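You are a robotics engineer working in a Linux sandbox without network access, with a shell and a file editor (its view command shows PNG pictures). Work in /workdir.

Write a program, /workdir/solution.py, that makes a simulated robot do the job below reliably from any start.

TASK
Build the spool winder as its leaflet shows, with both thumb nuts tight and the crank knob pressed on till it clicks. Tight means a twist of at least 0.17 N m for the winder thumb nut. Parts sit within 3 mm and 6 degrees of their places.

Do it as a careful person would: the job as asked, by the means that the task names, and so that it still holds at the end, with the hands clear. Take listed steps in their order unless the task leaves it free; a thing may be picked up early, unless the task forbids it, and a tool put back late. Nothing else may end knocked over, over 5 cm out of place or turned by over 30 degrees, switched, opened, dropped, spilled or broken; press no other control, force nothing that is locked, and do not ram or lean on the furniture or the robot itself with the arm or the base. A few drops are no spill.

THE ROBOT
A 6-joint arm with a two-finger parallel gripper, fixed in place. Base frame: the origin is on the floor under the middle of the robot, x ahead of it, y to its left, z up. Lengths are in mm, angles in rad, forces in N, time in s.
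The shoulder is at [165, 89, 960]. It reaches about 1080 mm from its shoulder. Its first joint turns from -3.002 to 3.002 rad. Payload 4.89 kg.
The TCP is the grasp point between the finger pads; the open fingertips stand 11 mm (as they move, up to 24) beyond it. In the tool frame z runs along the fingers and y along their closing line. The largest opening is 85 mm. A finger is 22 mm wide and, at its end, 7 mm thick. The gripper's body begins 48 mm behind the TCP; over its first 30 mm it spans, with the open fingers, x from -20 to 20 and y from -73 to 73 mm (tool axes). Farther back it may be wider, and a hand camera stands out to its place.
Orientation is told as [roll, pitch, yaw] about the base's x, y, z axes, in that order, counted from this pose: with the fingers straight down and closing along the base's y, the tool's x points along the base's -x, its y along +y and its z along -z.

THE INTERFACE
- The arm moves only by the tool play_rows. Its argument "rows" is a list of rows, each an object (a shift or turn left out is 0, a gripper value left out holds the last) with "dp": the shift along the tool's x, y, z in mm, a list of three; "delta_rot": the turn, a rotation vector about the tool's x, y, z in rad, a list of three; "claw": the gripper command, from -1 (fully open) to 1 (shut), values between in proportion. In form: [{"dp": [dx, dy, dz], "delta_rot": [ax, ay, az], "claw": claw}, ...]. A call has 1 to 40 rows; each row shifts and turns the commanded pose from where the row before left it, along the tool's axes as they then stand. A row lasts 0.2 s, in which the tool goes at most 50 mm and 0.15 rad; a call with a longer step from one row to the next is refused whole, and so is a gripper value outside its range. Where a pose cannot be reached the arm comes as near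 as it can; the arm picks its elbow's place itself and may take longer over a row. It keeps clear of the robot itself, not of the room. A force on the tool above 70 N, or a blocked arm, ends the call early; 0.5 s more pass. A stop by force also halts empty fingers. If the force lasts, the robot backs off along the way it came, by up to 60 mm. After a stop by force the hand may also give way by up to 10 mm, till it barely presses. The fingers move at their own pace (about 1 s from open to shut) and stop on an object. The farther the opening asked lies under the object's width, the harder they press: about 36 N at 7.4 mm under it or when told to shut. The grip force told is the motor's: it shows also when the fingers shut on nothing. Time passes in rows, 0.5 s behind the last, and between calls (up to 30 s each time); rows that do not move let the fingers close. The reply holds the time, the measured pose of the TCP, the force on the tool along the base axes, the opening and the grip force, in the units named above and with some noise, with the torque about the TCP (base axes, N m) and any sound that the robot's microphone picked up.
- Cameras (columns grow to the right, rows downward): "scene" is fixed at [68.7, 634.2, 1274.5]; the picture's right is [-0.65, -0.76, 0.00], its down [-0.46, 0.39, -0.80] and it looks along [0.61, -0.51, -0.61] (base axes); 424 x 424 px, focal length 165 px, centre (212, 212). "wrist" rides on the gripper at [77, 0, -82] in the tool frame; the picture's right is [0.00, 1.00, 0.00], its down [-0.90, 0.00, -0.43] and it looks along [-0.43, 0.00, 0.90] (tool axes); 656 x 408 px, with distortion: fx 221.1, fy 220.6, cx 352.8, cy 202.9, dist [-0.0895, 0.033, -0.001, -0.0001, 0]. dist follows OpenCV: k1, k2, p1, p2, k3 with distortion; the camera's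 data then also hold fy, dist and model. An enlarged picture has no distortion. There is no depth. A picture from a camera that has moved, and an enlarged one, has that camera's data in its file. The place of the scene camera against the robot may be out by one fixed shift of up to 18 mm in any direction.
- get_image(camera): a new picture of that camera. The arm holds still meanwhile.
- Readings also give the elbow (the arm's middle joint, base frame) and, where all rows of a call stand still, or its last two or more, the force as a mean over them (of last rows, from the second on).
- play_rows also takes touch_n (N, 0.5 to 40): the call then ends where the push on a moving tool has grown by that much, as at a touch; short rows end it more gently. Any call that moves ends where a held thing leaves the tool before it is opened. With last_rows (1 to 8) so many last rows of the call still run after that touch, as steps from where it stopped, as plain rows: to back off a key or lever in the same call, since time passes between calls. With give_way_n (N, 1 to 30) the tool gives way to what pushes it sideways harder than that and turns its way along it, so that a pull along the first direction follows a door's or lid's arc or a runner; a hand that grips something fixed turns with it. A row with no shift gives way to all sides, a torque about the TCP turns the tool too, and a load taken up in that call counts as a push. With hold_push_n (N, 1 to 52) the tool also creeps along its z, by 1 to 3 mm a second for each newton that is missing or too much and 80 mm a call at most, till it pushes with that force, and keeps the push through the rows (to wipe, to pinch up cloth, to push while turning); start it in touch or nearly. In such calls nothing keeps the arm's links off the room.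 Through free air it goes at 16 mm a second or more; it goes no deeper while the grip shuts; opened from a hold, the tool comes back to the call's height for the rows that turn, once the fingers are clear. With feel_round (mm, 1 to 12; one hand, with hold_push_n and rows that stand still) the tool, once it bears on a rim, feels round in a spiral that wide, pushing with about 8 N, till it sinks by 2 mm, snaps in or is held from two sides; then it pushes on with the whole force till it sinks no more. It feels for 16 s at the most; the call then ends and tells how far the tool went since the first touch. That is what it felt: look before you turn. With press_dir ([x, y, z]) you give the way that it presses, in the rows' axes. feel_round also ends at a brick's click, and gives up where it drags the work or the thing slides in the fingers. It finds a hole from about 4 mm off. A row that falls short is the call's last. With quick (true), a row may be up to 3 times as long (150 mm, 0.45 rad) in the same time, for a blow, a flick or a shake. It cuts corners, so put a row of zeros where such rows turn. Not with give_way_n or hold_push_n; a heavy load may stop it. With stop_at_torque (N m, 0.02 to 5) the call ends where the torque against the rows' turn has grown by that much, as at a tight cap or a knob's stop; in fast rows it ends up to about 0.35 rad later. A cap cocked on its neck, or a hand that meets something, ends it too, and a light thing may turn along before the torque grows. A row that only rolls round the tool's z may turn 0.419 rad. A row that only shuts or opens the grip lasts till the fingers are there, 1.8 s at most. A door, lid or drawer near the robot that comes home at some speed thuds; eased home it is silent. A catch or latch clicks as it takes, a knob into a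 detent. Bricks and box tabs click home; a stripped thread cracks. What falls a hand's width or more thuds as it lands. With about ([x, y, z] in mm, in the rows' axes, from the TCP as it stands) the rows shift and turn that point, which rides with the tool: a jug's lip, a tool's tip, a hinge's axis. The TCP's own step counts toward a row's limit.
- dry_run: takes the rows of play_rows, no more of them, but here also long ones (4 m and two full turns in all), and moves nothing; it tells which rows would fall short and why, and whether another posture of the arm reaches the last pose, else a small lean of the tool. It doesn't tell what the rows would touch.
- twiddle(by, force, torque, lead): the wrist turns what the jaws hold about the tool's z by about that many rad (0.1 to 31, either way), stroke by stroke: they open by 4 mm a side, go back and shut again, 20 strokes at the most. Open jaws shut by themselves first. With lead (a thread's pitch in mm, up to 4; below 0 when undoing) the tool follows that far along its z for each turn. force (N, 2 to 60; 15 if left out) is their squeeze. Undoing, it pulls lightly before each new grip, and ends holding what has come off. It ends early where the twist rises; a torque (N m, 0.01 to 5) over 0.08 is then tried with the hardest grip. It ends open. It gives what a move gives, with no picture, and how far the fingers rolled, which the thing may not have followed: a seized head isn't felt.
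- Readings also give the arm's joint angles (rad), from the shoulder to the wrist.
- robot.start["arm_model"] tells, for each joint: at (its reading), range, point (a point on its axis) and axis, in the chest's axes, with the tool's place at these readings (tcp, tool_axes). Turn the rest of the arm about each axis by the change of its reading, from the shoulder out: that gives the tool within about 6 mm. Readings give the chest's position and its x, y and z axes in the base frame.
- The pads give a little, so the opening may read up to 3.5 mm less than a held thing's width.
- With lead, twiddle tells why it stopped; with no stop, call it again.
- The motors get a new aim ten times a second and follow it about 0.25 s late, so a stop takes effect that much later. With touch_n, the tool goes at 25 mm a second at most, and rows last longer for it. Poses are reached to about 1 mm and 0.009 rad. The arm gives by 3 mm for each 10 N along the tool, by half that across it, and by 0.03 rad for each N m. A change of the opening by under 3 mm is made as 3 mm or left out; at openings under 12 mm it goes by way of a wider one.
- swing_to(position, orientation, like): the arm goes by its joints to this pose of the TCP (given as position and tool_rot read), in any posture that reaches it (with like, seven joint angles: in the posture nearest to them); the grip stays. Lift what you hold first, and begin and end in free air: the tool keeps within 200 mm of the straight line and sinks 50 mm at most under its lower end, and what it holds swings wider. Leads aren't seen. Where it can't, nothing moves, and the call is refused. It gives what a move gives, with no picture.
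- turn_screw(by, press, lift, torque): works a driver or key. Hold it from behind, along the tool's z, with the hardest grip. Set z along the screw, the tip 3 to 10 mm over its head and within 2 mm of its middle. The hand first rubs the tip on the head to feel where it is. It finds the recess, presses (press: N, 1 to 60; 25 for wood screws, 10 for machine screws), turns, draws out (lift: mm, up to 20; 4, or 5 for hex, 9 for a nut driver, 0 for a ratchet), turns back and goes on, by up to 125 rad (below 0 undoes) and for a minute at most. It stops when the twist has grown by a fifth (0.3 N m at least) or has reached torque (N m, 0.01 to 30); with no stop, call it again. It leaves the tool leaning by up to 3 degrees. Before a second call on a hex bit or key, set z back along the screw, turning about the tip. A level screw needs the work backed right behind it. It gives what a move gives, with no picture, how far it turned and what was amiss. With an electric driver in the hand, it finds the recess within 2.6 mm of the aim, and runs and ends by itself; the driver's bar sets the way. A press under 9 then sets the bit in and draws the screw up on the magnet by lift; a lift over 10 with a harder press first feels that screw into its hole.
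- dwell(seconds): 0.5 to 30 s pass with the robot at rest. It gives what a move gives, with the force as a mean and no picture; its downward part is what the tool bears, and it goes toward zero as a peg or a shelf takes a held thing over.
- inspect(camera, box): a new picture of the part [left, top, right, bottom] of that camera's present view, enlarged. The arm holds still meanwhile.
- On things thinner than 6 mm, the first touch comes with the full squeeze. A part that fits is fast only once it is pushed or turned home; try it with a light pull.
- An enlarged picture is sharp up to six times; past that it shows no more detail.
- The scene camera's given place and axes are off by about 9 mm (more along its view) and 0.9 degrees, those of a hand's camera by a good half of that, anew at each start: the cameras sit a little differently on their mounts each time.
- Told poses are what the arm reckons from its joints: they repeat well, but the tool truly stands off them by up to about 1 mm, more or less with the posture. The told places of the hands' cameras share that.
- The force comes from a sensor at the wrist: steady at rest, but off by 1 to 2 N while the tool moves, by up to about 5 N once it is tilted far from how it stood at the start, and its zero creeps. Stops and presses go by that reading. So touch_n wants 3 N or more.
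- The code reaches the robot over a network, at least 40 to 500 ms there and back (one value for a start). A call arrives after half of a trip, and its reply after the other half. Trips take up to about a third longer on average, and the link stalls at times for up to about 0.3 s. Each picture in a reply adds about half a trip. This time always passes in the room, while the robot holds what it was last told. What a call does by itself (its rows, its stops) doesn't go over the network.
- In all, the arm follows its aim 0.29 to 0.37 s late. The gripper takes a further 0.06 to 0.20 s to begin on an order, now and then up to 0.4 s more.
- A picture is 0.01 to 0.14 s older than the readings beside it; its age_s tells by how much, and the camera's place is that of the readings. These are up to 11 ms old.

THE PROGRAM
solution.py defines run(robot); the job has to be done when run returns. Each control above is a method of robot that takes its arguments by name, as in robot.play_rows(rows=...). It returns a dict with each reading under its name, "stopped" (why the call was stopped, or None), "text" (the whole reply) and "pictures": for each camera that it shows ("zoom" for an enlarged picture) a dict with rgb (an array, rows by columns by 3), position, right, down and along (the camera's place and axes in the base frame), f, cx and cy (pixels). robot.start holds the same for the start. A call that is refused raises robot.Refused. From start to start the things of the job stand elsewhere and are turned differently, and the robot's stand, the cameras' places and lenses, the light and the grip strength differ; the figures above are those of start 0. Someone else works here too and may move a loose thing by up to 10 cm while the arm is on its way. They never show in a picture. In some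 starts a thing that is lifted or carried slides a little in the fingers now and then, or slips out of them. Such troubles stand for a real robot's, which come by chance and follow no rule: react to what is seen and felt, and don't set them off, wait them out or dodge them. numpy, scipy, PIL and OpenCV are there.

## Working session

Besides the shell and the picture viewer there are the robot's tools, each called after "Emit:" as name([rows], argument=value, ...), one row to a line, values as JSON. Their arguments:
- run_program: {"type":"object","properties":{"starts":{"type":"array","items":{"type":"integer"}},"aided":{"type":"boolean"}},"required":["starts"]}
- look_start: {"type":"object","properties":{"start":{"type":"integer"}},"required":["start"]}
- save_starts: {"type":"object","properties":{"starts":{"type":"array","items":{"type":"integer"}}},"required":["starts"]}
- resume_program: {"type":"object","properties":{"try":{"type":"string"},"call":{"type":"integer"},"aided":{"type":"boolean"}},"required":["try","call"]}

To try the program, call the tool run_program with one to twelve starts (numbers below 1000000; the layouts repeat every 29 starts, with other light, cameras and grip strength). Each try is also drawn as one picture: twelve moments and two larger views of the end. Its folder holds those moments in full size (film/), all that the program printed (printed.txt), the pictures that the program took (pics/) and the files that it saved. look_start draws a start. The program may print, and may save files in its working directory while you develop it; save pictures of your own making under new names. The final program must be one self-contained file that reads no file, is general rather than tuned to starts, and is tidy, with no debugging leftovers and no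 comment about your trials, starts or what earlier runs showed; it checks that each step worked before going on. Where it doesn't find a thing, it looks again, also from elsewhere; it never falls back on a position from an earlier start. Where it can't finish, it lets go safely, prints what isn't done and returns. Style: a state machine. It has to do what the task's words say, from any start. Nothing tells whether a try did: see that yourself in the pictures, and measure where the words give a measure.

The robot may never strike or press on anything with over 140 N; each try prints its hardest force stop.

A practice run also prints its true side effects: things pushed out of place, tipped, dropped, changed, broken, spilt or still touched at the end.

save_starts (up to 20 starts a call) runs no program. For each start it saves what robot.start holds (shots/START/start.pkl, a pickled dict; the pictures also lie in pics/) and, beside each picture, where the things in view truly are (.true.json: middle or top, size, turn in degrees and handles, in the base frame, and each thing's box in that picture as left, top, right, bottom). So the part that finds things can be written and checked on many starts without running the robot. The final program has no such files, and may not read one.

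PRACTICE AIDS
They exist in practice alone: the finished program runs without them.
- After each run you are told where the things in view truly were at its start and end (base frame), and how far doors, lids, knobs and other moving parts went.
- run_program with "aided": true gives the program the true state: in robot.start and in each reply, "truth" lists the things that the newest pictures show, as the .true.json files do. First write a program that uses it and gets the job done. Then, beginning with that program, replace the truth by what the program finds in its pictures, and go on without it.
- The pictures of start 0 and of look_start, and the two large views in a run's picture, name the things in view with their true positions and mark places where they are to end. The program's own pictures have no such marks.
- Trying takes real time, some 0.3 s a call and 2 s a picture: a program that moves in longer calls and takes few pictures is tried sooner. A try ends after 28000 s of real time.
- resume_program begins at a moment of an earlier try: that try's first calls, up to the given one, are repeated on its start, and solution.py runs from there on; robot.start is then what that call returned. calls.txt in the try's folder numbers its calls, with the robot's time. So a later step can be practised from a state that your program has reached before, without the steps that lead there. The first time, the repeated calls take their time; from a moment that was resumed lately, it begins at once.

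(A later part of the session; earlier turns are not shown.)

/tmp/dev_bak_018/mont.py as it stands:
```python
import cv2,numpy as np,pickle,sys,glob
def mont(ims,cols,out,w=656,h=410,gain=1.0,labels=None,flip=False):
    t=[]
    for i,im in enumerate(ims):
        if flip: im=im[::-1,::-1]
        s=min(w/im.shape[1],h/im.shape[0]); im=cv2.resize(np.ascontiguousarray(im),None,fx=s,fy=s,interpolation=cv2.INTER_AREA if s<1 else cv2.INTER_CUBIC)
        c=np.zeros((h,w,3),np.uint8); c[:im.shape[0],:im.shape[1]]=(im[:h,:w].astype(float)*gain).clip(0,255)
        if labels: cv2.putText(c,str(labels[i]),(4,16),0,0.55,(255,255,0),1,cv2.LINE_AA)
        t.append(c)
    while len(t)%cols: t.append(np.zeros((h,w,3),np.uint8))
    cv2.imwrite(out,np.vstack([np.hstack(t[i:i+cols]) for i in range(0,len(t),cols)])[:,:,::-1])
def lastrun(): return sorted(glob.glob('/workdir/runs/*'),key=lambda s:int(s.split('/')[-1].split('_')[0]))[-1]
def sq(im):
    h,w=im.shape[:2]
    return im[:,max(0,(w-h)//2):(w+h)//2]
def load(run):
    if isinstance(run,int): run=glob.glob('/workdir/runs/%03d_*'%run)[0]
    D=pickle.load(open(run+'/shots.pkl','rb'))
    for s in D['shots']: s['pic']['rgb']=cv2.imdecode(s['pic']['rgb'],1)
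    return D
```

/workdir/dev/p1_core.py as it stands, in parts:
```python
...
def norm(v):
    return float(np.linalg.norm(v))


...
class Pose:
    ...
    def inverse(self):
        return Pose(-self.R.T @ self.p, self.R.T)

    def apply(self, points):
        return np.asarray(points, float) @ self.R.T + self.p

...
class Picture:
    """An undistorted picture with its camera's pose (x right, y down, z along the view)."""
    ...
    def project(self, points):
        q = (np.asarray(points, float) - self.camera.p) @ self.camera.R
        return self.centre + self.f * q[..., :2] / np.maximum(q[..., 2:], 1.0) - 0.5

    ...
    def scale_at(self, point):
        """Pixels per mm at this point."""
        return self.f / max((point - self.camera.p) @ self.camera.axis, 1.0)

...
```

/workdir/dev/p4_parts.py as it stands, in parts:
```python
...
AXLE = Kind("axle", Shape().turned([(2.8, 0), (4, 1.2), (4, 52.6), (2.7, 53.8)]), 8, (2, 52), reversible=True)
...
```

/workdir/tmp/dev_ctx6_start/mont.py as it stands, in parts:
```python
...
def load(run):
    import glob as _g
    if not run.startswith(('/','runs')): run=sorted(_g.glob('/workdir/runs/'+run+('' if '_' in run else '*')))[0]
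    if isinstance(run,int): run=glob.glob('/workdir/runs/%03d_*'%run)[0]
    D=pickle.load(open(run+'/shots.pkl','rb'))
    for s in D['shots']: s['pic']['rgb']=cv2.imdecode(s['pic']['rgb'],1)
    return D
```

View /tmp/v.png

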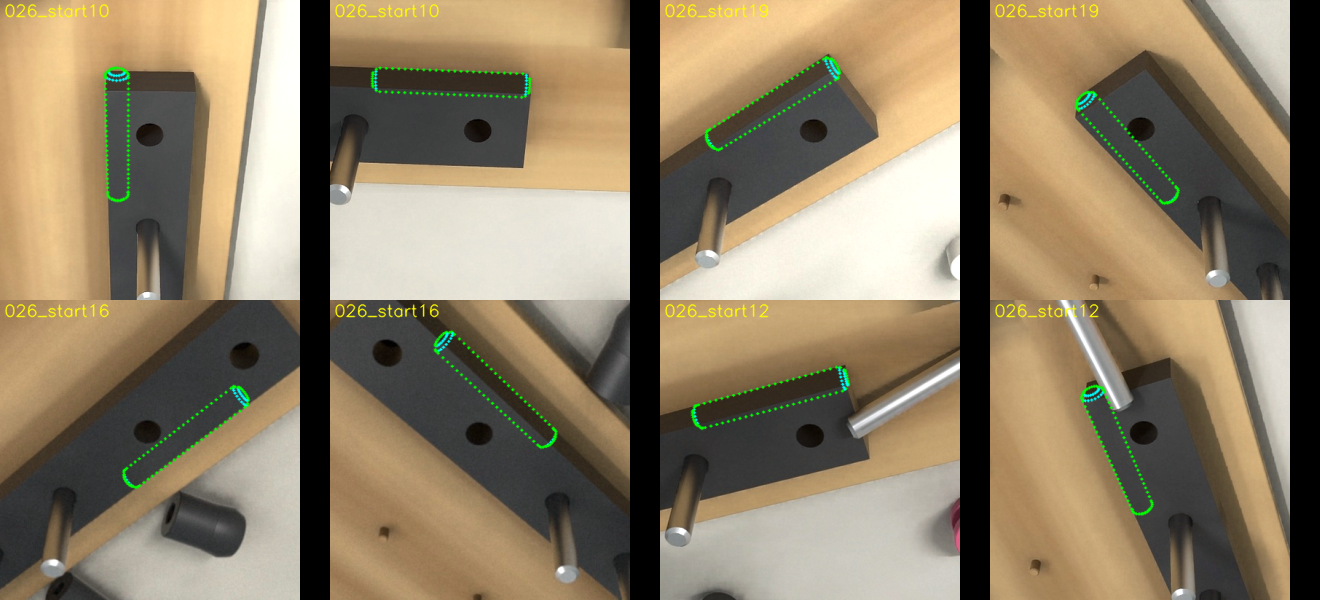

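```bash
cd /workdir; cat dev/p2_vision.py; cat dev/p6_find.py
```

```text
# ----------------------------------------------------------------------------- shape models

OUTLINE, CREASE, HOLE, METAL = 0, 1, 2, 3
DIRECTIONS = 16


class Shape:
    """Convex solids with their edges, in the thing's own frame (z up, foot at the origin)."""

    def __init__(self, colour=None, spacing=1.6):
        self.colour, self.spacing = colour, spacing
        self.solids, self.cones, self.corners = [], [], []
        self.samples = np.zeros((0, 10))

    def add_edges(self, points, tangents, outward, kind):
        block = np.column_stack([points, tangents, outward, np.full(len(points), kind)])
        self.samples = np.vstack([self.samples, block])

    def ring(self, centre, radius, rise, kind):
        count = int(np.clip(2 * np.pi * radius / self.spacing, 20, 64))
        radial = np.array([heading(a) for a in np.arange(count) * 2 * np.pi / count])
        self.add_edges(centre + radius * radial, np.cross(UP, radial), radial + UP * rise, kind)

    def line(self, a, b, outward, kind=CREASE):
        count = int(np.clip(norm(b - a) / self.spacing, 2, 40))
        along = (np.arange(count)[:, None] + 0.5) / count
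        self.add_edges(a + (b - a) * along, np.tile(unit(b - a), (count, 1)), np.tile(outward, (count, 1)), kind)

    def solid(self, bottom, top):
        """The convex solid between two level polygons, listed anticlockwise."""
        normals = np.cross(np.roll(bottom, -1, 0) - bottom, top - bottom)
        normals /= np.linalg.norm(normals, axis=1, keepdims=True)
        offsets = np.r_[(normals * bottom).sum(1) - 0.2, top[0, 2] - 0.1, -bottom[0, 2] - 0.1]
        corners = np.vstack([bottom, top])
        radius = np.linalg.norm(corners - corners.mean(0), axis=1).max()
        self.solids.append((np.vstack([normals, UP, -UP]), offsets, corners.mean(0), radius))
        self.corners.append(corners)
        return normals

    def turned(self, profile, at=(0.0, 0.0), rims=None, kind=CREASE):
        """A body of revolution; the profile lists (radius, height) from the bottom up."""
        middle = vec(*at, 0.0)
        radial = np.array([heading(a) for a in np.arange(20) * np.pi / 10])
        for (r0, z0), (r1, z1) in zip(profile, profile[1:]):
            if z1 > z0:
                self.solid(middle + r0 * radial + UP * z0, middle + r1 * radial + UP * z1)
                self.cones.append((middle, r0, z0, r1, z1, kind))
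        for k in range(len(profile)) if rims is None else rims:
            radius, z = profile[k]
            below = k > 0 and profile[k - 1][1] < z
            above = k + 1 < len(profile) and profile[k + 1][1] > z
            self.ring(middle + UP * z, radius, float(below) - float(above), kind)
        return self

    def block(self, x, y, z, taper=0.0, edges=True):
        """A box between the given limits whose top is narrower by taper on each side."""
        signs = np.array([[-1, -1], [1, -1], [1, 1], [-1, 1]])
        middle, half = vec(sum(x), sum(y)) / 2, vec(x[1] - x[0], y[1] - y[0]) / 2
        bottom = np.column_stack([middle + signs * half, np.full(4, z[0])])
        top = np.column_stack([middle + signs * (half - taper), np.full(4, z[1])])
        normals = self.solid(bottom, top)
        for k in range(4 if edges else 0):
            self.line(top[k], top[(k + 1) % 4], normals[k] + UP)
            self.line(bottom[k], bottom[(k + 1) % 4], normals[k] - UP)
            self.line(bottom[k], top[k], normals[k] + normals[k - 1])
        return self

    def bulge(self, radius, z):
        """A rounded ridge, which shows only where it is part of the outline."""
        self.ring(UP * z, radius, 0.0, OUTLINE)
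        return self

    def bore(self, radius, *heights, at=(0.0, 0.0)):
        for z in heights:
            self.ring(vec(*at, z), radius, 0.0, HOLE)
        return self

    @property
    def vertices(self):
        return np.vstack(self.corners)

    def crossings(self, eye, points, slack=0.05):
        """Whether the sight lines to the points meet the shape before them, and at all."""
        rays = points - eye
        length = np.linalg.norm(rays, axis=1)
        before, anywhere = np.zeros(len(points), bool), np.zeros(len(points), bool)
        if not len(points):
            return before, anywhere
        sight = unit(rays.mean(0))
        spread = np.arccos(np.clip((rays @ sight / length).min(), -1.0, 1.0))
        for normals, offsets, middle, radius in self.solids:
            distance = max(norm(middle - eye), radius)
            if distance > radius and np.arccos(min(sight @ (middle - eye) / distance, 1.0)) > spread + np.arcsin(radius / distance):
                continue
            slope = rays @ normals.T
            slope[np.abs(slope) < 1e-9] = 1e-9
            at = (offsets - normals @ eye) / slope
            enter = np.where(slope < 0, at, 0.0).max(1)
            meets = enter < np.where(slope > 0, at, np.inf).min(1)
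            anywhere |= meets
            before |= meets & ((1 - enter) * length > slack)
        return before, anywhere

    def reaches(self, points, margin):
        """Whether any of the points lies in the shape or within the margin of it."""
        return any(((points @ normals.T - offsets).max(1) < margin).any() for normals, offsets, _, _ in self.solids)

    def edges_from(self, eye):
        """The visible edge samples: points, tangents, outward directions and kinds."""
        blocks = [self.samples]
        for middle, r0, z0, r1, z1, kind in self.cones:
            offset = eye - middle
            slope = (r1 - r0) / (z1 - z0)
            cosine = (r0 + slope * (offset[2] - z0)) / max(norm(offset[:2]), 1e-6)
            count = min(int((z1 - z0) / self.spacing), 24)
            if abs(cosine) < 0.98 and count:
                along = (np.arange(count)[:, None] + 0.5) / count
                for side in (-1, 1):
                    radial = heading(bearing(offset) + side * np.arccos(cosine))
                    a, b = middle + r0 * radial + UP * z0, middle + r1 * radial + UP * z1
                    rest = np.tile(np.r_[unit(b - a), radial, kind], (count, 1))
                    blocks.append(np.column_stack([a + (b - a) * along, rest]))
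        rows = np.vstack(blocks)
        hidden, backed = self.crossings(eye, rows[:, :3])
        hidden |= (rows[:, 9] == OUTLINE) & backed
        rows[(rows[:, 9] == CREASE) & ~backed, 9] = OUTLINE
        rows[rows[:, 9] == METAL, 9] = CREASE
        rows = rows[~hidden]
        return rows[:, :3], rows[:, 3:6], rows[:, 6:9], rows[:, 9]


def finger_shape(opening, margin=0.8):
    """The two fingers, with the links behind them, in the tool frame."""
    shape, tip = Shape(), fingertip(opening)
    for inner, outer, half_width, z in ((0.0, 8.0, 11.0, (tip - 38.0, tip)), (6.0, 16.0, 9.0, (tip - 38.0, tip - 4.0)),
                                        (0.5, 34.0, 19.0, (-70.0, tip - 37.0))):
        for side in (-1, 1):
            y = sorted((side * (opening / 2 + inner - margin), side * (opening / 2 + outer + margin)))
            shape.block((-half_width - margin, half_width + margin), y, (z[0], z[1] + margin), edges=False)
    return shape


# ----------------------------------------------------------------------------- colours

HUES = {"orange": (19, 9, 0.66), "yellow": (48, 10, 0.68), "green": (138, 22, 0.38), "teal": (176, 16, 0.38),
        "blue": (216, 18, 0.45), "purple": (260, 20, 0.35), "pink": (336, 9, 0.42), "red": (353, 9, 0.55),
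        "rust": (23, 12, 0.55)}


def ramp(value, low, high):
    return np.clip((value - low) / (high - low), 0.0, 1.0)


def likeness(rgb, colour):
    """How much white-balanced pixels look like the colour, from 0 to 1."""
    if not rgb.size:
        return np.zeros(rgb.shape[:-1])
    hsv = cv2.cvtColor(np.ascontiguousarray(rgb, np.float32).reshape(-1, 1, 3), cv2.COLOR_RGB2HSV)
    hue, saturation, value = hsv.reshape(-1, 3).T
    if colour in HUES:
        middle, width, least = HUES[colour]
        result = (ramp(np.abs(wrap(hue - middle, 360.0)), width * 1.3, width * 0.7)
                  * ramp(saturation, least - 0.08, least + 0.08) * ramp(value, 15.0, 35.0))
    elif colour == "black":
        result = ramp(value, 85.0, 50.0) * ramp(saturation * value, 26.0, 14.0)
    elif colour == "white":
        result = ramp(value, 55.0, 90.0) * ramp(saturation, 0.38, 0.24)
    else:
        result = np.zeros_like(hue)
    return result.reshape(rgb.shape[:-1])


# ----------------------------------------------------------------------------- fitting shapes to edges

def sample(image, pixels):
    flat = np.asarray(pixels, np.float32).reshape(-1, pixels.shape[-2], 2)
    values = cv2.remap(image, flat[..., 0], flat[..., 1], cv2.INTER_LINEAR, borderMode=cv2.BORDER_REPLICATE)
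    return values.reshape(pixels.shape[:-1] + image.shape[2:])


def outline_gate(inside, outside, colour):
    """How well the colours on the two sides of an edge suit the outline of a thing of this colour."""
    if colour is None:
        return 1.0
    if colour == "white":
        return 0.15 + 0.85 * inside
    return 0.15 + 0.35 * inside + 0.5 * np.clip(inside - outside, 0, 1)


def edge_strength(profiles, kinds, colour, step):
    """Evidence for an edge of each kind along colour profiles that run from inside to outside."""
    slope = ndimage.gaussian_filter1d(profiles, 0.8, axis=1, order=1, mode="nearest") / step
    size = np.sqrt((slope ** 2).mean(-1))
    gate = np.full(size.shape, 0.6)
    gate[kinds == HOLE] = slope[kinds == HOLE].mean(-1) > 0
    outline = kinds == OUTLINE
    like = np.pad(likeness(profiles[outline], colour), ((0, 0), (3, 3)), mode="edge")
    gate[outline] = outline_gate(like[:, :-6], like[:, 6:], colour)
    return size, gate * size / (size + 1.5)


class Edges:
    """The edge samples of a shape that one picture can show."""

    def __init__(self, shape, pose, picture, blockers=(), limit=None):
        self.picture, self.colour = picture, shape.colour
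        points, tangents, outward, kinds = shape.edges_from(pose.inverse().apply(picture.camera.p))
        world = pose.apply(points)
        pixels = picture.project(world)
        keep = picture.contains(pixels)
        for other, where in list(blockers) + picture.blockers:
            back = where.inverse()
            keep &= ~other.crossings(back.apply(picture.camera.p), back.apply(world), slack=1.5)[0]
        self.share = keep.mean() if len(keep) else 0.0
        along = picture.project(world + 0.1 * tangents @ pose.R.T) - pixels
        length = np.linalg.norm(along, axis=1)
        keep &= length > 0.025 * picture.scale_at(pose.p)
        normals = along[:, ::-1] * vec(1, -1) / np.maximum(length, 1e-9)[:, None]
        out = picture.project(world + 0.1 * outward @ pose.R.T) - pixels
        normals *= np.where((normals * out).sum(1) < 0, -1.0, 1.0)[:, None]
        chosen = np.flatnonzero(keep)
        if limit and len(chosen) > limit:
            chosen = chosen[np.linspace(0, len(chosen) - 1, limit).astype(int)]
        self.points, self.pixels = points[chosen], pixels[chosen]
        self.normals, self.kinds = normals[chosen], kinds[chosen]
        self.scale = picture.scale_at(pose.p)
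        self.bins = np.rint(np.arctan2(*self.normals.T[::-1]) * DIRECTIONS / (2 * np.pi)).astype(int) % DIRECTIONS
        self.sides = (self.bins + 2) % DIRECTIONS // 4
        self.possible = np.bincount(self.sides, np.where(self.kinds == CREASE, 0.6, 1.0), 4)

    def match(self, reach):
        """Finds the best edge within reach (mm) across each sample; sets offsets and weights."""
        self.offsets = self.weights = np.zeros(len(self.points))
        if not len(self.points):
            return self
        reach = max(reach * self.scale, 1.5)
        step = max(1.0, reach / 20)
        steps = step * np.arange(-int(reach / step) - 5, int(reach / step) + 6)
        line = self.pixels[:, None] + self.normals[:, None] * steps[:, None]
        aside = self.normals[:, None, ::-1] * vec(1.5, -1.5)
        profiles = sum(sample(self.picture.smooth, line + k * aside) for k in (-1, 0, 1)) / 3
        size, strength = edge_strength(profiles, self.kinds, self.colour, step)
        peak = (size[:, 1:-1] >= size[:, :-2]) & (size[:, 1:-1] > size[:, 2:]) & (np.abs(steps[1:-1]) <= reach + 0.5)
        best = (strength[:, 1:-1] * peak * np.exp(-(steps[1:-1] / reach) ** 2)).argmax(1)
        row = np.arange(len(best))
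        left, middle, right = size[row, best], size[row, best + 1], size[row, best + 2]
        fine = np.clip(0.5 * (left - right) / np.minimum(left - 2 * middle + right, -1e-9), -0.5, 0.5)
        self.offsets = steps[best + 1] + step * fine
        self.weights = strength[row, best + 1] * peak[row, best]
        return self

    def misses(self, pose):
        """How far (mm) the samples at this pose lie from the matched edges."""
        pixels = self.picture.project(pose.apply(self.points))
        return (((pixels - self.pixels) * self.normals).sum(1) - self.offsets) / self.scale


def solve_robustly(misses, weights, spreads, softness, start):
    """Gauss-Newton steps on parameters with a zero-mean prior; outliers lose their weight."""
    x = start.copy()
    free = np.flatnonzero(spreads > 0)
    error = misses(x)
    nudges = np.minimum(spreads[free] * 1e-2, 1e-3)
    slopes = np.column_stack([(misses(x + np.eye(len(x))[k] * h) - error) / h for k, h in zip(free, nudges)])
    change = np.zeros(len(free))
    for _ in range(5):
        w = weights / (1 + ((error + slopes @ change) / softness) ** 2) / (4 * softness ** 2)
        prior = 1 / spreads[free] ** 2
        change = -np.linalg.solve(slopes.T @ (slopes * w[:, None]) + np.diag(prior),
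                                  slopes.T @ (w * error) + prior * x[free])
    x[free] += change
    return x


@dataclass
class Fit:
    pose: Pose
    quality: float
    share: float


def agreement(found, possible):
    """The share of the evidence that was found; a side of the outline that lacks it counts heavily."""
    shares = found / np.maximum(possible, 1e-6)[:, None]
    return (possible @ np.sqrt(shares)) ** 2 / max(possible.sum(), 1e-6)


def judge(shape, pose, pictures, blockers=()):
    """The share of the shape's edges that the pictures confirm at this pose."""
    views = [Edges(shape, pose, picture, blockers).match(0.5) for picture in pictures]
    total = 0.0
    for view in views:
        found = np.bincount(view.sides, view.weights / (1 + (view.offsets / max(0.3 * view.scale, 1.0)) ** 2), 4)
        total += agreement(found[:, None], view.possible)[0]
    return Fit(pose, total / (sum(view.possible.sum() for view in views) + 5.0), float(np.mean([v.share for v in views])))


def refine(shape, pose, pictures, spreads, axes=np.eye(3), pivot=None, reaches=(2.0, 1.2, 0.7, 0.5), blockers=()):
    """Fits the pose to the pictures' edges. spreads are the prior's shifts and turns along axes."""
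    pivot = pose.p if pivot is None else pose.apply(pivot)

    def moved(x):
        return pose.turned(axes @ x[3:], pivot).shifted(axes @ x[:3])
< truncated lines 306-326 >
...elf.zoom, fy=self.zoom, interpolation=cv2.INTER_AREA)
        dx, dy = (cv2.Sobel(small, cv2.CV_32F, *order, scale=1 / 8) for order in ((1, 0), (0, 1)))
        whole = np.sqrt((dx ** 2 + dy ** 2).mean(-1))
        like = likeness(small, colour).astype(np.float32)
        self.maps = np.zeros((3, DIRECTIONS) + whole.shape, np.float32)
        for k in range(DIRECTIONS):
            c, s = heading(2 * np.pi * k / DIRECTIONS)[:2]
            slope = c * dx + s * dy
            size = np.sqrt((slope ** 2).mean(-1))
            strength = size / (size + 3.0) * (size / (whole + 1e-6)) ** 4
            inside, outside = (cv2.warpAffine(like, np.array([[1, 0, side * c], [0, 1, side * s]]), like.shape[::-1],
                                              borderMode=cv2.BORDER_REPLICATE) for side in (1.5, -1.5))
            gate = outline_gate(inside, outside, colour)
            for kind, evidence in ((OUTLINE, gate * strength), (CREASE, 0.6 * strength),
                                   (HOLE, strength * (slope.mean(-1) > 0))):
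                self.maps[kind, k] = cv2.GaussianBlur(cv2.dilate(evidence.astype(np.float32), np.ones((3, 3))), (0, 0), 1.0)

    def scores(self, edges, pose, shifts):
        """Summed evidence for the edges with the pose shifted by each of the shifts."""
        centre = pose.apply(edges.points.mean(0))
        moves = np.rint((self.picture.project(centre + shifts) - self.picture.project(centre)) * self.zoom).astype(int)
        low, size = moves.min(0), np.ptp(moves, axis=0) + 1
        total = np.zeros((4, *size[::-1]), np.float32)
        corners = np.rint((edges.pixels + 0.5) * self.zoom - 0.5).astype(int) + low
        for (x, y), kind, k, side in zip(corners, edges.kinds.astype(int), edges.bins, edges.sides):
            patch = self.maps[kind, k, max(y, 0):max(y + size[1], 0), max(x, 0):max(x + size[0], 0)]
            total[side, max(-y, 0):max(-y, 0) + patch.shape[0], max(-x, 0):max(-x, 0) + patch.shape[1]] += patch
        return agreement(total[:, moves[:, 1] - low[1], moves[:, 0] - low[0]], edges.possible)


def edge_maps(pictures, colour, point, radius):
    return [EdgeMaps(picture.around(point, radius), colour, point) for picture in pictures]


def search(shape, poses, shifts, maps, blockers=()):
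    """Each pose at its best shift with its score, the one that agrees most with the maps first."""
    ranked = []
    for pose in poses:
        total, possible = np.zeros(len(shifts)), 20.0
        for edge_map in maps:
            edges = Edges(shape, pose, edge_map.picture, blockers, limit=110)
            if len(edges.points):
                total += edge_map.scores(edges, pose, shifts)
                possible += edges.possible.sum()
        best = total.argmax()
        ranked.append((total[best] / possible, pose.shifted(shifts[best])))
    return sorted(ranked, key=lambda item: -item[0])


def grid(*axes):
    return np.stack(np.meshgrid(*axes, indexing="ij"), -1).reshape(-1, len(axes)).astype(float)


def span(reach, step=1.0):
    return step * np.arange(-int(reach / step), int(reach / step) + 1)


# ----------------------------------------------------------------------------- finding the parts

SEARCHED_X, SEARCHED_Y = (-510.0, 500.0), (-228.0, 310.0)


def attitudes(kind, tilts, count):
    """Rotations with the part's axis at these tilts, each in that many directions."""
    spins = np.arange(24) * np.pi / 12 if kind.spin > np.pi else [0.0]
    for tilt in tilts:
        if kind.reversible and tilt > np.pi / 2:
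            continue
        ways = 1 if np.sin(tilt) < 0.01 else count
        for way in range(ways // 2 if kind.reversible and tilt == np.pi / 2 else ways):
            for spin in spins:
                yield turn(heading(2 * np.pi * way / ways) * tilt) @ turn(UP * spin)


class Survey:
    """Finds the missing parts roughly in a set of pictures of the table.

    Parts of the fallen kinds may rest any way up, and on top of other things. Where earlier
    pictures from the same places are given, such parts are looked for in what has changed.
    """

    def __init__(self, world, pictures, fallen, earlier=()):
        self.world, self.pictures, self.kit, self.fallen = world, pictures, world.kit, fallen
        self.earlier, self.terrain = dict(zip(pictures, earlier)), world.terrain()

    def known_solids(self):
        return [part.pose.apply(corners) for part in self.world.parts for corners in part.kind.bulk.corners]

    def levels(self, kind, points):
        return np.rint(self.terrain.levels(points)) if kind in self.fallen else self.world.ground(points)

    def views_of(self, point):
        """The pictures that show this point, the best first."""
        def border(picture):
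            pixel = picture.project(point)
            return np.minimum(pixel, picture.size - pixel).min() / picture.scale_at(point)

        ranked = sorted(self.pictures, key=lambda p: -min(border(p), 50.0) - 40.0 * unit(p.camera.p - point)[2])
        return ranked[:1] + [picture for picture in ranked[1:3] if border(picture) > 12.0]

    def regions(self, picture, colour):
        """The masks' regions of this colour that no known thing explains."""
        scale = picture.f / (picture.camera.p[2] - self.kit.p[2])
        known = self.known_solids()
        if colour == "black":
            value = picture.smooth.max(2)
            ground = cv2.morphologyEx(value, cv2.MORPH_CLOSE, np.ones((int(45 * scale),) * 2, np.uint8))
            mask = (value < 0.55 * ground) & (value - picture.smooth.min(2) < 0.45 * value)
            known.append(self.kit.apply(RACK.vertices))
        else:
            mask = likeness(picture.smooth, colour) > 0.5
        mask = (mask & ~picture.covered(known, 1.0)).astype(np.uint8)
        for operation, size in ((cv2.MORPH_CLOSE, 3.0), (cv2.MORPH_OPEN, 7.0)):
            disc = cv2.getStructuringElement(cv2.MORPH_ELLIPSE, (int(size * scale) | 1,) * 2)
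            mask = cv2.morphologyEx(mask, operation, disc)
        return blobs(mask, 60 * scale ** 2)

    def changes(self, picture):
        """The mask of the pixels near which the picture differs from the earlier one, known parts aside."""
        if picture not in self.earlier:
            return np.ones(picture.size[::-1], np.uint8)
        before, scale = self.earlier[picture], picture.f / (picture.camera.p[2] - self.kit.p[2])
        pixels = np.stack(np.meshgrid(*map(np.arange, picture.size)), -1)
        old = sample(before.smooth, before.project(picture.on_level(pixels, self.kit.p[2] + BOARD)))
        slack, least, near = (np.ones((int(size * scale) | 1,) * 2, np.uint8) for size in (5.0, 2.5, 26.0))
        change = np.maximum(picture.smooth - cv2.dilate(old, slack), cv2.erode(old, slack) - picture.smooth) / (old + 30.0)
        mask = (change.max(2) > 0.12) & ~picture.covered(self.known_solids(), 2.0)
        return cv2.dilate(cv2.morphologyEx(mask.astype(np.uint8), cv2.MORPH_OPEN, least), near)

    def searched(self, points):
        local = self.kit.inverse().apply(points)
        return ((local[..., 0] > SEARCHED_X[0]) & (local[..., 0] < SEARCHED_X[1])
                & (local[..., 1] > SEARCHED_Y[0]) & (local[..., 1] < SEARCHED_Y[1])
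                & np.any([picture.contains(picture.project(points)) for picture in self.pictures], axis=0))

    def resting_poses(self, kind, point, reach):
        """The ways that the part may stand, lie or lean on the board's edge about here."""
        grounds = self.levels(kind, [point] + [point + reach * heading(a) for a in np.arange(8) * np.pi / 4])
        levels, counts = np.unique(grounds, return_counts=True)
        turns = [*attitudes(kind, (0.0,), 1)]
        if kind.lies:
            turns += attitudes(kind, (np.pi / 2,), max(12, 2 * int(0.8 * kind.radius)))
        if kind in self.fallen and kind.radius < 55.0:
            turns += attitudes(kind, (0.9, 1.3, 1.9, 2.3, np.pi), 4 if kind.spin > np.pi else 12)
        if kind.spin < np.pi and np.ptp(grounds) > 1.0:
            turns += attitudes(kind, (min(0.6, 7.0 / kind.radius),), 4)
        return [rest_on(kind, self.kit.R @ R, vec(*point[:2], level)) for R in turns
                for level in levels[np.argsort(-counts)[:3]]]

    def carried(self, kind, pose):
        """Whether the part at this pose rests on something, neither floating nor sunk."""
        points = pose.apply(kind.points)
        return -5.0 < (points[:, 2] - self.levels(kind, points)).min() < 3.0

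    def fit_near(self, kind, point):
        """The best resting pose of the part with its centre about here."""
        pictures, reach = self.views_of(point), 7.0 + 0.3 * kind.radius
        blockers = self.world.blockers(point)[1:]
        maps = edge_maps(pictures, kind.shape.colour, point, kind.radius + reach)
        ranked = search(kind.shape, self.resting_poses(kind, point, kind.radius), grid(span(reach, 0.6), span(reach, 0.6), [0]), maps)
        ranked.sort(key=lambda item: not self.carried(kind, item[1]))
        fits = [refine(kind.shape, pose, pictures, (2, 2, 0.3, 0.03, 0.03, 0.15), pivot=kind.centre, blockers=blockers)
                for _, pose in ranked[:4]]
        return max(fits, key=lambda fit: fit.quality)

    def by_colour(self, kinds):
        """Fits of these kinds of one colour to the regions of that colour."""
        regions, found, seen = [], [], []
        for picture in self.pictures:
            for pixels in self.regions(picture, kinds[0].shape.colour):
                flat = picture.on_level(pixels, self.kit.p[2] - 8.0)
                if kinds[0] in self.fallen:
                    flat = picture.on_level(pixels, self.terrain.hit(picture.camera.p, flat.mean(0))[2])
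                regions.append((picture.contains(pixels).all(), flat))
        for _, flat in sorted(regions, key=lambda region: (not region[0], -len(region[1]))):
            middle, extent = flat.mean(0), np.ptp(flat, axis=0).max()
            if self.searched(middle) and all(norm(middle - other) > 0.4 * size for other, size in seen):
                seen.append((middle, extent))
                found += [(kind, self.fit_near(kind, middle)) for kind in kinds
                          if 0.6 * kind.radius < extent < 2.6 * kind.radius + 8.0]
        return found

    def by_outline(self, kind):
        """Fits of a part that only its edges tell from what lies under it."""
        size = 40.0 + min(kind.radius, 25.0)
        cells = self.kit.apply(grid(np.arange(*SEARCHED_X, size) + size / 2, np.arange(*SEARCHED_Y, size) + size / 2, [BOARD]))
        shifts = grid(span(size / 2 + 1, 0.7), span(size / 2 + 1, 0.7), [0]) @ self.kit.R.T
        views, hints = [self.views_of(cell)[0] for cell in cells], []
        for picture in self.pictures:
            maps, changes = [EdgeMaps(picture, kind.shape.colour, self.kit.p)], self.changes(picture)
            for cell in (cell for cell, view in zip(cells, views) if view is picture):
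                changed = sample(changes, picture.project(cell + shifts + UP * 10.0)[None])[0] > 0
                free = shifts[self.vacant(cell + shifts) & changed]
                if len(free):
                    hints.append(search(kind.shape, self.resting_poses(kind, cell, 0.7 * size), free, maps)[0])
        hints.sort(key=lambda hint: -hint[0])
        fits = [self.fit_near(kind, pose.apply(kind.centre)) for _, pose in hints[:16]]
        return [(kind, Fit(fit.pose, fit.quality - self.doubt(kind, fit.pose), fit.share)) for fit in fits]

    def doubt(self, kind, pose):
        """What fitted as well in the earlier pictures, or does so when shifted aside, is no part."""
        views = self.views_of(pose.apply(kind.centre))
        if self.earlier:
            return judge(kind.shape, pose, [self.earlier[view] for view in views]).quality
        ways = [self.kit.R @ heading(k * np.pi / 2) for k in range(4)] + [pose.axis, -pose.axis] * (pose.tilt > 1.0)
        return 0.7 * max(judge(kind.shape, pose.shifted(1.8 * kind.radius * way), views).quality for way in ways)

    def vacant(self, points):
        """Which of the points lie neither on a known part nor on the plate's lettering."""
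        x, y, _ = self.kit.inverse().apply(points).T
        free = self.searched(points)
        if self.earlier:
            return free
        free &= ~((x > 10.0) & (x < 130.0) & (y > -52.0) & (y < -22.0))
        for part in self.world.parts:
            local = part.pose.apply(part.kind.points) @ self.kit.R - self.kit.p @ self.kit.R
            free &= ~((x > local[:, 0].min() - 2) & (x < local[:, 0].max() + 2) & (y > local[:, 1].min() - 2) & (y < local[:, 1].max() + 2))
        return free

    def adopt(self, found, least, doubted):
        """Takes the best fits as parts, as many of each look as the kit holds."""
        for kind, fit in sorted(found, key=lambda item: -item[1].quality):
            part = Part(kind, fit.pose, fallen=kind in self.fallen)
            if (fit.quality > least and self.world.lacks(kind) and not any(other.overlaps(part) for other in self.world.parts)
                    and not any(other.kind in lookalikes(kind) and norm(other.centre - part.centre) < 8.0 for other in doubted)):
                self.world.parts.append(part)
                LOG("adopt", kind.name, "%.2f" % fit.quality, self.kit.inverse().apply(part.centre).round(), "tilt %.0f" % np.degrees(part.pose.tilt)) if self.fallen else None

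    def cloths(self):
        """The height of the cloths, as heaps over the large orange and teal patches."""
        cover = np.zeros(Terrain.SIZE, np.uint8)
        known = self.known_solids()
        for picture in self.pictures:
            hue = np.maximum(likeness(picture.smooth, "rust"), likeness(picture.smooth, "teal")) > 0.5
            rows, columns = np.nonzero(hue & ~picture.covered(known, 4.0))
            local = self.kit.inverse().apply(picture.on_level(np.column_stack([columns, rows]), self.kit.p[2] - 10.0))
            local = local[(np.abs(local[:, 0] - np.mean(BOARD_X)) > np.ptp(BOARD_X) / 2 + 10.0) | (local[:, 1] > BOARD_Y[1] + 10.0)]
            cells = np.clip(np.rint(local[:, :2] - Terrain.CORNER).astype(int), 0, np.array(Terrain.SIZE[::-1]) - 1)
            cover[cells[:, 1], cells[:, 0]] = 1
        cover = cv2.morphologyEx(cover, cv2.MORPH_CLOSE, np.ones((5, 5), np.uint8))
        cover = cv2.morphologyEx(cover, cv2.MORPH_OPEN, np.ones((11, 11), np.uint8))
        return TABLE + np.minimum(2.0 * cv2.distanceTransform(cover, cv2.DIST_L2, 3), 75.0)

    def run(self, doubted):
        for kinds in ([CRANK_GEAR, CRANK], [DOUBLE_GEAR], [IDLER_GEAR], [SPINDLE_GEAR], [NUT], [ROLLER], [PILLAR, KNOB],
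                      [POST], [BRIDGE]):
            if any(map(self.world.lacks, kinds)):
                self.adopt(self.by_colour([*filter(self.world.lacks, kinds)]), 0.15, doubted)
        for kind in filter(self.world.lacks, (HUB, SPACER, AXLE) + (PILLAR, KNOB) * bool(self.earlier)):
            self.adopt(self.by_outline(kind), 0.2, doubted)
```

```bash
cd /workdir; cat > /tmp/a.py <<'E'
exec(open('/workdir/dev/ov.py').read())
import sys,pickle
out=[]
for run in sorted(glob.glob('runs/02[3-6]_start*')):
    run=run[5:]
    try: D=load(run)
    except Exception as e: continue
    if 'states' not in D: continue
    kit=Pose(*D['kit']); m=Pose(*D['m']); S=D['states']
    for i in range(len(S)-1):
        tag,call,parts=S[i]
        if not tag.endswith('LOCATE') or int(tag.split(':')[0])>3: continue
        sh=[s for s in D['shots'] if call<s['call']<=S[i+1][1]]
        if not sh: continue
        pics=[Picture(s['pic'],m,D['gains'],s['op']) for s in sh]
        # the part looked at
        cands=[(n,Pose(p,R)) for n,p,R,pl in parts if n=='axle' and not pl]
        if not cands: continue
        d=lambda a:sum(norm(p.project(a.apply(AXLE.centre))-p.size/2) for p in pics[:2])
        before=min((a for n,a in cands),key=d)
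        if d(before)>60: continue
        tr=[np.array(t['centre'],float) for s in sh for t in (s['truth'] or []) if 'axle' in t['name']]
        if not tr: continue
        near=min(tr,key=lambda c:norm(c-before.apply(AXLE.centre)))
        dist=norm(near-before.apply(AXLE.centre))
        big=pics[0].size[0]/pics[0].scale_at(before.apply(AXLE.centre))
        if before.tilt<0.02 and dist<4 and before.p[2]<kit.p[2]-10 and abs(kit.inverse().apply(before.p)[1]-104)<2: continue
        out.append((run,i,[s['call'] for s in sh],dist))
        print(run,tag,len(sh),'dist %.0f'%dist,'tilt %.0f'%np.degrees(before.tilt),kit.inverse().apply(before.apply(AXLE.centre)).round())
pickle.dump(out,open('/tmp/axle_cases.pkl','wb'))
E
OMP_NUM_THREADS=1 python3 /tmp/a.py | awk '{printf "%s | ", $0; if (NR%2==0) print ""}'
```

```text
024_start10 0:LOCATE 2 dist 1 tilt 92 [186. 132. -12.] | 024_start10 0:LOCATE 2 dist 1 tilt 90 [-180.    5.  -12.] | 
024_start10 0:LOCATE 2 dist 1 tilt 90 [-180.    5.  -12.] | 024_start10 0:LOCATE 2 dist 1 tilt 90 [-182.    6.  -13.] | 
024_start10 0:LOCATE 2 dist 0 tilt 90 [-180.    5.  -12.] | 024_start10 0:LOCATE 2 dist 1 tilt 90 [-179.    6.  -12.] | 
024_start10 0:LOCATE 2 dist 1 tilt 90 [-181.    6.  -12.] | 024_start10 0:LOCATE 2 dist 1 tilt 90 [-180.    5.  -12.] | 
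024_start10 0:LOCATE 2 dist 1 tilt 90 [-181.    5.  -12.] | 024_start10 0:LOCATE 2 dist 1 tilt 90 [-183.    5.  -12.] | 
024_start10 0:LOCATE 2 dist 1 tilt 90 [-179.    5.  -12.] | 024_start10 0:LOCATE 2 dist 0 tilt 90 [-179.    6.  -12.] | 
025_start1 1:LOCATE 2 dist 7 tilt 14 [135.  82.  11.] | 025_start1 2:LOCATE 2 dist 1 tilt 0 [184.  73.  11.] | 
025_start10 0:LOCATE 2 dist 16 tilt 0 [88. 73. 27.] | 025_start10 2:LOCATE 2 dist 2 tilt 0 [219.  84.  11.] | 
025_start12 1:LOCATE 2 dist 2 tilt 1 [184.  83.  11.] | 025_start12 3:LOCATE 2 dist 54 tilt 15 [43. -1. 69.] | 
025_start12 3:LOCATE 2 dist 54 tilt 2 [-82.  -2.  69.] | 025_start12 3:LOCATE 2 dist 315 tilt 51 [505. 204.  -4.] | 
025_start12 3:LOCATE 3 dist 182 tilt 17 [385. 136.  11.] | 025_start12 3:LOCATE 4 dist 221 tilt 49 [158. 324.  -6.] | 
025_start12 3:LOCATE 4 dist 222 tilt 90 [125. 313. -21.] | 025_start12 3:LOCATE 2 dist 9 tilt 14 [202. 117.  11.] | 
025_start16 2:LOCATE 2 dist 91 tilt 51 [309.  16.   3.] | 025_start16 2:LOCATE 2 dist 1 tilt 91 [137. 119. -12.] | 
025_start16 2:LOCATE 2 dist 1 tilt 0 [39.  0. 15.] | 025_start16 3:LOCATE 2 dist 42 tilt 0 [81. -0. 15.] | 
025_start16 3:LOCATE 4 dist 2 tilt 90 [116.  24.   4.] | 025_start16 3:LOCATE 2 dist 230 tilt 16 [333.  97.  25.] | 
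025_start16 3:LOCATE 3 dist 267 tilt 4 [350. 152.  20.] | 025_start16 3:LOCATE 2 dist 54 tilt 15 [43. -0. 69.] | 
025_start16 3:LOCATE 3 dist 164 tilt 14 [-181. -127.   21.] | 025_start16 3:LOCATE 2 dist 194 tilt 51 [311.  17.   3.] | 
025_start16 3:LOCATE 2 dist 437 tilt 15 [512. 206.  29.] | 025_start16 3:LOCATE 2 dist 127 tilt 14 [-180.   71.   22.] | 
025_start17 2:LOCATE 4 dist 56 tilt 0 [39.  0. 15.] | 025_start17 2:LOCATE 2 dist 2 tilt 0 [89. 32. 27.] | 
025_start17 3:LOCATE 2 dist 1 tilt 1 [324. 103.  25.] | 025_start19 0:LOCATE 2 dist 1 tilt 0 [15. 49. 27.] | 
025_start19 1:LOCATE 2 dist 1 tilt 90 [85. 58.  4.] | 025_start19 2:LOCATE 2 dist 1 tilt 0 [171.  67.  11.] | 
025_start3 1:LOCATE 2 dist 1 tilt 0 [176.  89.  11.] | 025_start3 2:LOCATE 4 dist 55 tilt 14 [-5. -1. 69.] | 
025_start3 2:LOCATE 2 dist 2 tilt 90 [194.  33. -12.] | 025_start3 3:LOCATE 2 dist 1 tilt 0 [322. 102.  25.] | 
025_start7 2:LOCATE 4 dist 16 tilt 52 [179.  61.   3.] | 025_start7 2:LOCATE 4 dist 7 tilt 75 [185.  61.  -5.] | 
025_start7 3:LOCATE 2 dist 359 tilt 50 [470. 281.  -6.] | 025_start7 3:LOCATE 2 dist 54 tilt 15 [43. -1. 68.] | 
025_start7 3:LOCATE 2 dist 245 tilt 16 [414. 150.   1.] | 025_start7 3:LOCATE 2 dist 243 tilt 14 [ 339. -123.   16.] | 
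025_start7 3:LOCATE 4 dist 16 tilt 52 [188.  59.   3.] | 025_start7 3:LOCATE 3 dist 126 tilt 16 [127. -90.  20.] | 
026_start1 1:LOCATE 4 dist 41 tilt 0 [249. 105.  11.] | 026_start1 1:LOCATE 2 dist 7 tilt 74 [168. 135.  -5.] | 
026_start1 2:LOCATE 4 dist 41 tilt 0 [291. 105.  11.] | 026_start1 2:LOCATE 2 dist 2 tilt 0 [193.  77.  11.] | 
026_start10 0:LOCATE 2 dist 43 tilt 0 [207. 105.  11.] | 026_start10 0:LOCATE 2 dist 44 tilt 90 [216.  94. -14.] | 
026_start10 0:LOCATE 2 dist 80 tilt 90 [217.  93. -12.] | 026_start10 0:LOCATE 2 dist 80 tilt 90 [216.  91.  -9.] | 
026_start10 0:LOCATE 2 dist 131 tilt 85 [217.  92. -12.] | 026_start10 0:LOCATE 2 dist 130 tilt 84 [217.  92. -11.] | 
026_start10 0:LOCATE 2 dist 131 tilt 84 [217.  93. -11.] | 026_start12 0:LOCATE 2 dist 42 tilt 0 [207. 105.  10.] | 
026_start12 0:LOCATE 2 dist 41 tilt 90 [217.  91. -10.] | 026_start12 0:LOCATE 2 dist 3 tilt 90 [180. -35. -12.] | 
026_start12 1:LOCATE 2 dist 51 tilt 90 [217.  92. -12.] | 026_start12 1:LOCATE 2 dist 50 tilt 90 [216.  91.  -9.] | 
026_start12 1:LOCATE 2 dist 42 tilt 0 [291. 105.  10.] | 026_start12 1:LOCATE 2 dist 49 tilt 90 [216.  91.  -9.] | 
026_start12 1:LOCATE 2 dist 49 tilt 90 [216.  91.  -9.] | 026_start12 1:LOCATE 2 dist 50 tilt 90 [216.  91.  -9.] | 
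026_start12 1:LOCATE 2 dist 1 tilt 90 [181. -35. -12.] | 026_start12 2:LOCATE 2 dist 49 tilt 90 [216.  91.  -9.] | 
026_start12 2:LOCATE 2 dist 49 tilt 90 [215.  91.  -9.] | 026_start12 2:LOCATE 2 dist 50 tilt 90 [216.  91.  -9.] | 
026_start12 2:LOCATE 2 dist 50 tilt 84 [217.  92. -11.] | 026_start12 2:LOCATE 2 dist 49 tilt 90 [215.  91.  -9.] | 
026_start16 1:LOCATE 2 dist 42 tilt 0 [249. 105.  11.] | 026_start16 1:LOCATE 2 dist 53 tilt 90 [244. 119.  -8.] | 
026_start16 1:LOCATE 2 dist 3 tilt 90 [180. -34. -11.] | 026_start16 2:LOCATE 2 dist 91 tilt 90 [247. 119.  -8.] | 
026_start16 2:LOCATE 2 dist 101 tilt 90 [236. 119.  -9.] | 026_start16 2:LOCATE 2 dist 104 tilt 90 [230. 119.  -8.] | 
026_start16 2:LOCATE 2 dist 93 tilt 90 [218. 119.  -8.] | 026_start16 2:LOCATE 2 dist 90 tilt 90 [216. 119.  -9.] | 
026_start16 2:LOCATE 2 dist 90 tilt 90 [215. 119.  -9.] | 026_start16 2:LOCATE 4 dist 90 tilt 90 [216. 119.  -9.] | 
026_start16 2:LOCATE 2 dist 41 tilt 15 [372.  97.  25.] | 026_start17 2:LOCATE 4 dist 56 tilt 0 [39. -0. 15.] | 
026_start17 2:LOCATE 2 dist 2 tilt 0 [91. 30. 27.] | 026_start17 3:LOCATE 4 dist 47 tilt 0 [334. 104.  11.] | 
026_start17 3:LOCATE 2 dist 45 tilt 90 [330.  93. -14.] | 026_start17 3:LOCATE 2 dist 51 tilt 89 [335.  86. -17.] | 
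026_start17 3:LOCATE 3 dist 46 tilt 89 [331.  94. -16.] | 026_start17 3:LOCATE 2 dist 47 tilt 90 [330.  87. -18.] | 
026_start17 3:LOCATE 3 dist 47 tilt 90 [333.  94. -15.] | 026_start17 3:LOCATE 2 dist 39 tilt 90 [326.  91.  -9.] | 
026_start19 0:LOCATE 2 dist 41 tilt 0 [207. 105.  11.] | 026_start19 0:LOCATE 2 dist 41 tilt 90 [217.  93. -12.] | 
026_start19 0:LOCATE 2 dist 79 tilt 90 [216.  91. -10.] | 026_start19 0:LOCATE 2 dist 78 tilt 90 [216.  91. -10.] | 
026_start19 0:LOCATE 2 dist 118 tilt 85 [217.  92. -12.] | 026_start19 0:LOCATE 2 dist 118 tilt 85 [217.  92. -12.] | 
026_start19 0:LOCATE 2 dist 118 tilt 85 [216.  92. -12.] | 026_start3 1:LOCATE 4 dist 43 tilt 0 [249. 105.  11.] | 
026_start3 1:LOCATE 2 dist 1 tilt 0 [160.  85.  11.] | 026_start3 2:LOCATE 4 dist 43 tilt 0 [291. 105.  11.] | 
026_start3 2:LOCATE 2 dist 1 tilt 0 [189.  76.  11.] | 026_start3 3:LOCATE 2 dist 20 tilt 0 [333. 105.  10.] | 
026_start7 2:LOCATE 2 dist 42 tilt 0 [291. 105.  10.] | 026_start7 2:LOCATE 4 dist 62 tilt 90 [277.  91. -10.] | 
026_start7 2:LOCATE 4 dist 65 tilt 90 [274.  91. -12.] | 026_start7 2:LOCATE 2 dist 1 tilt 0 [148.  57.  27.] | 
```

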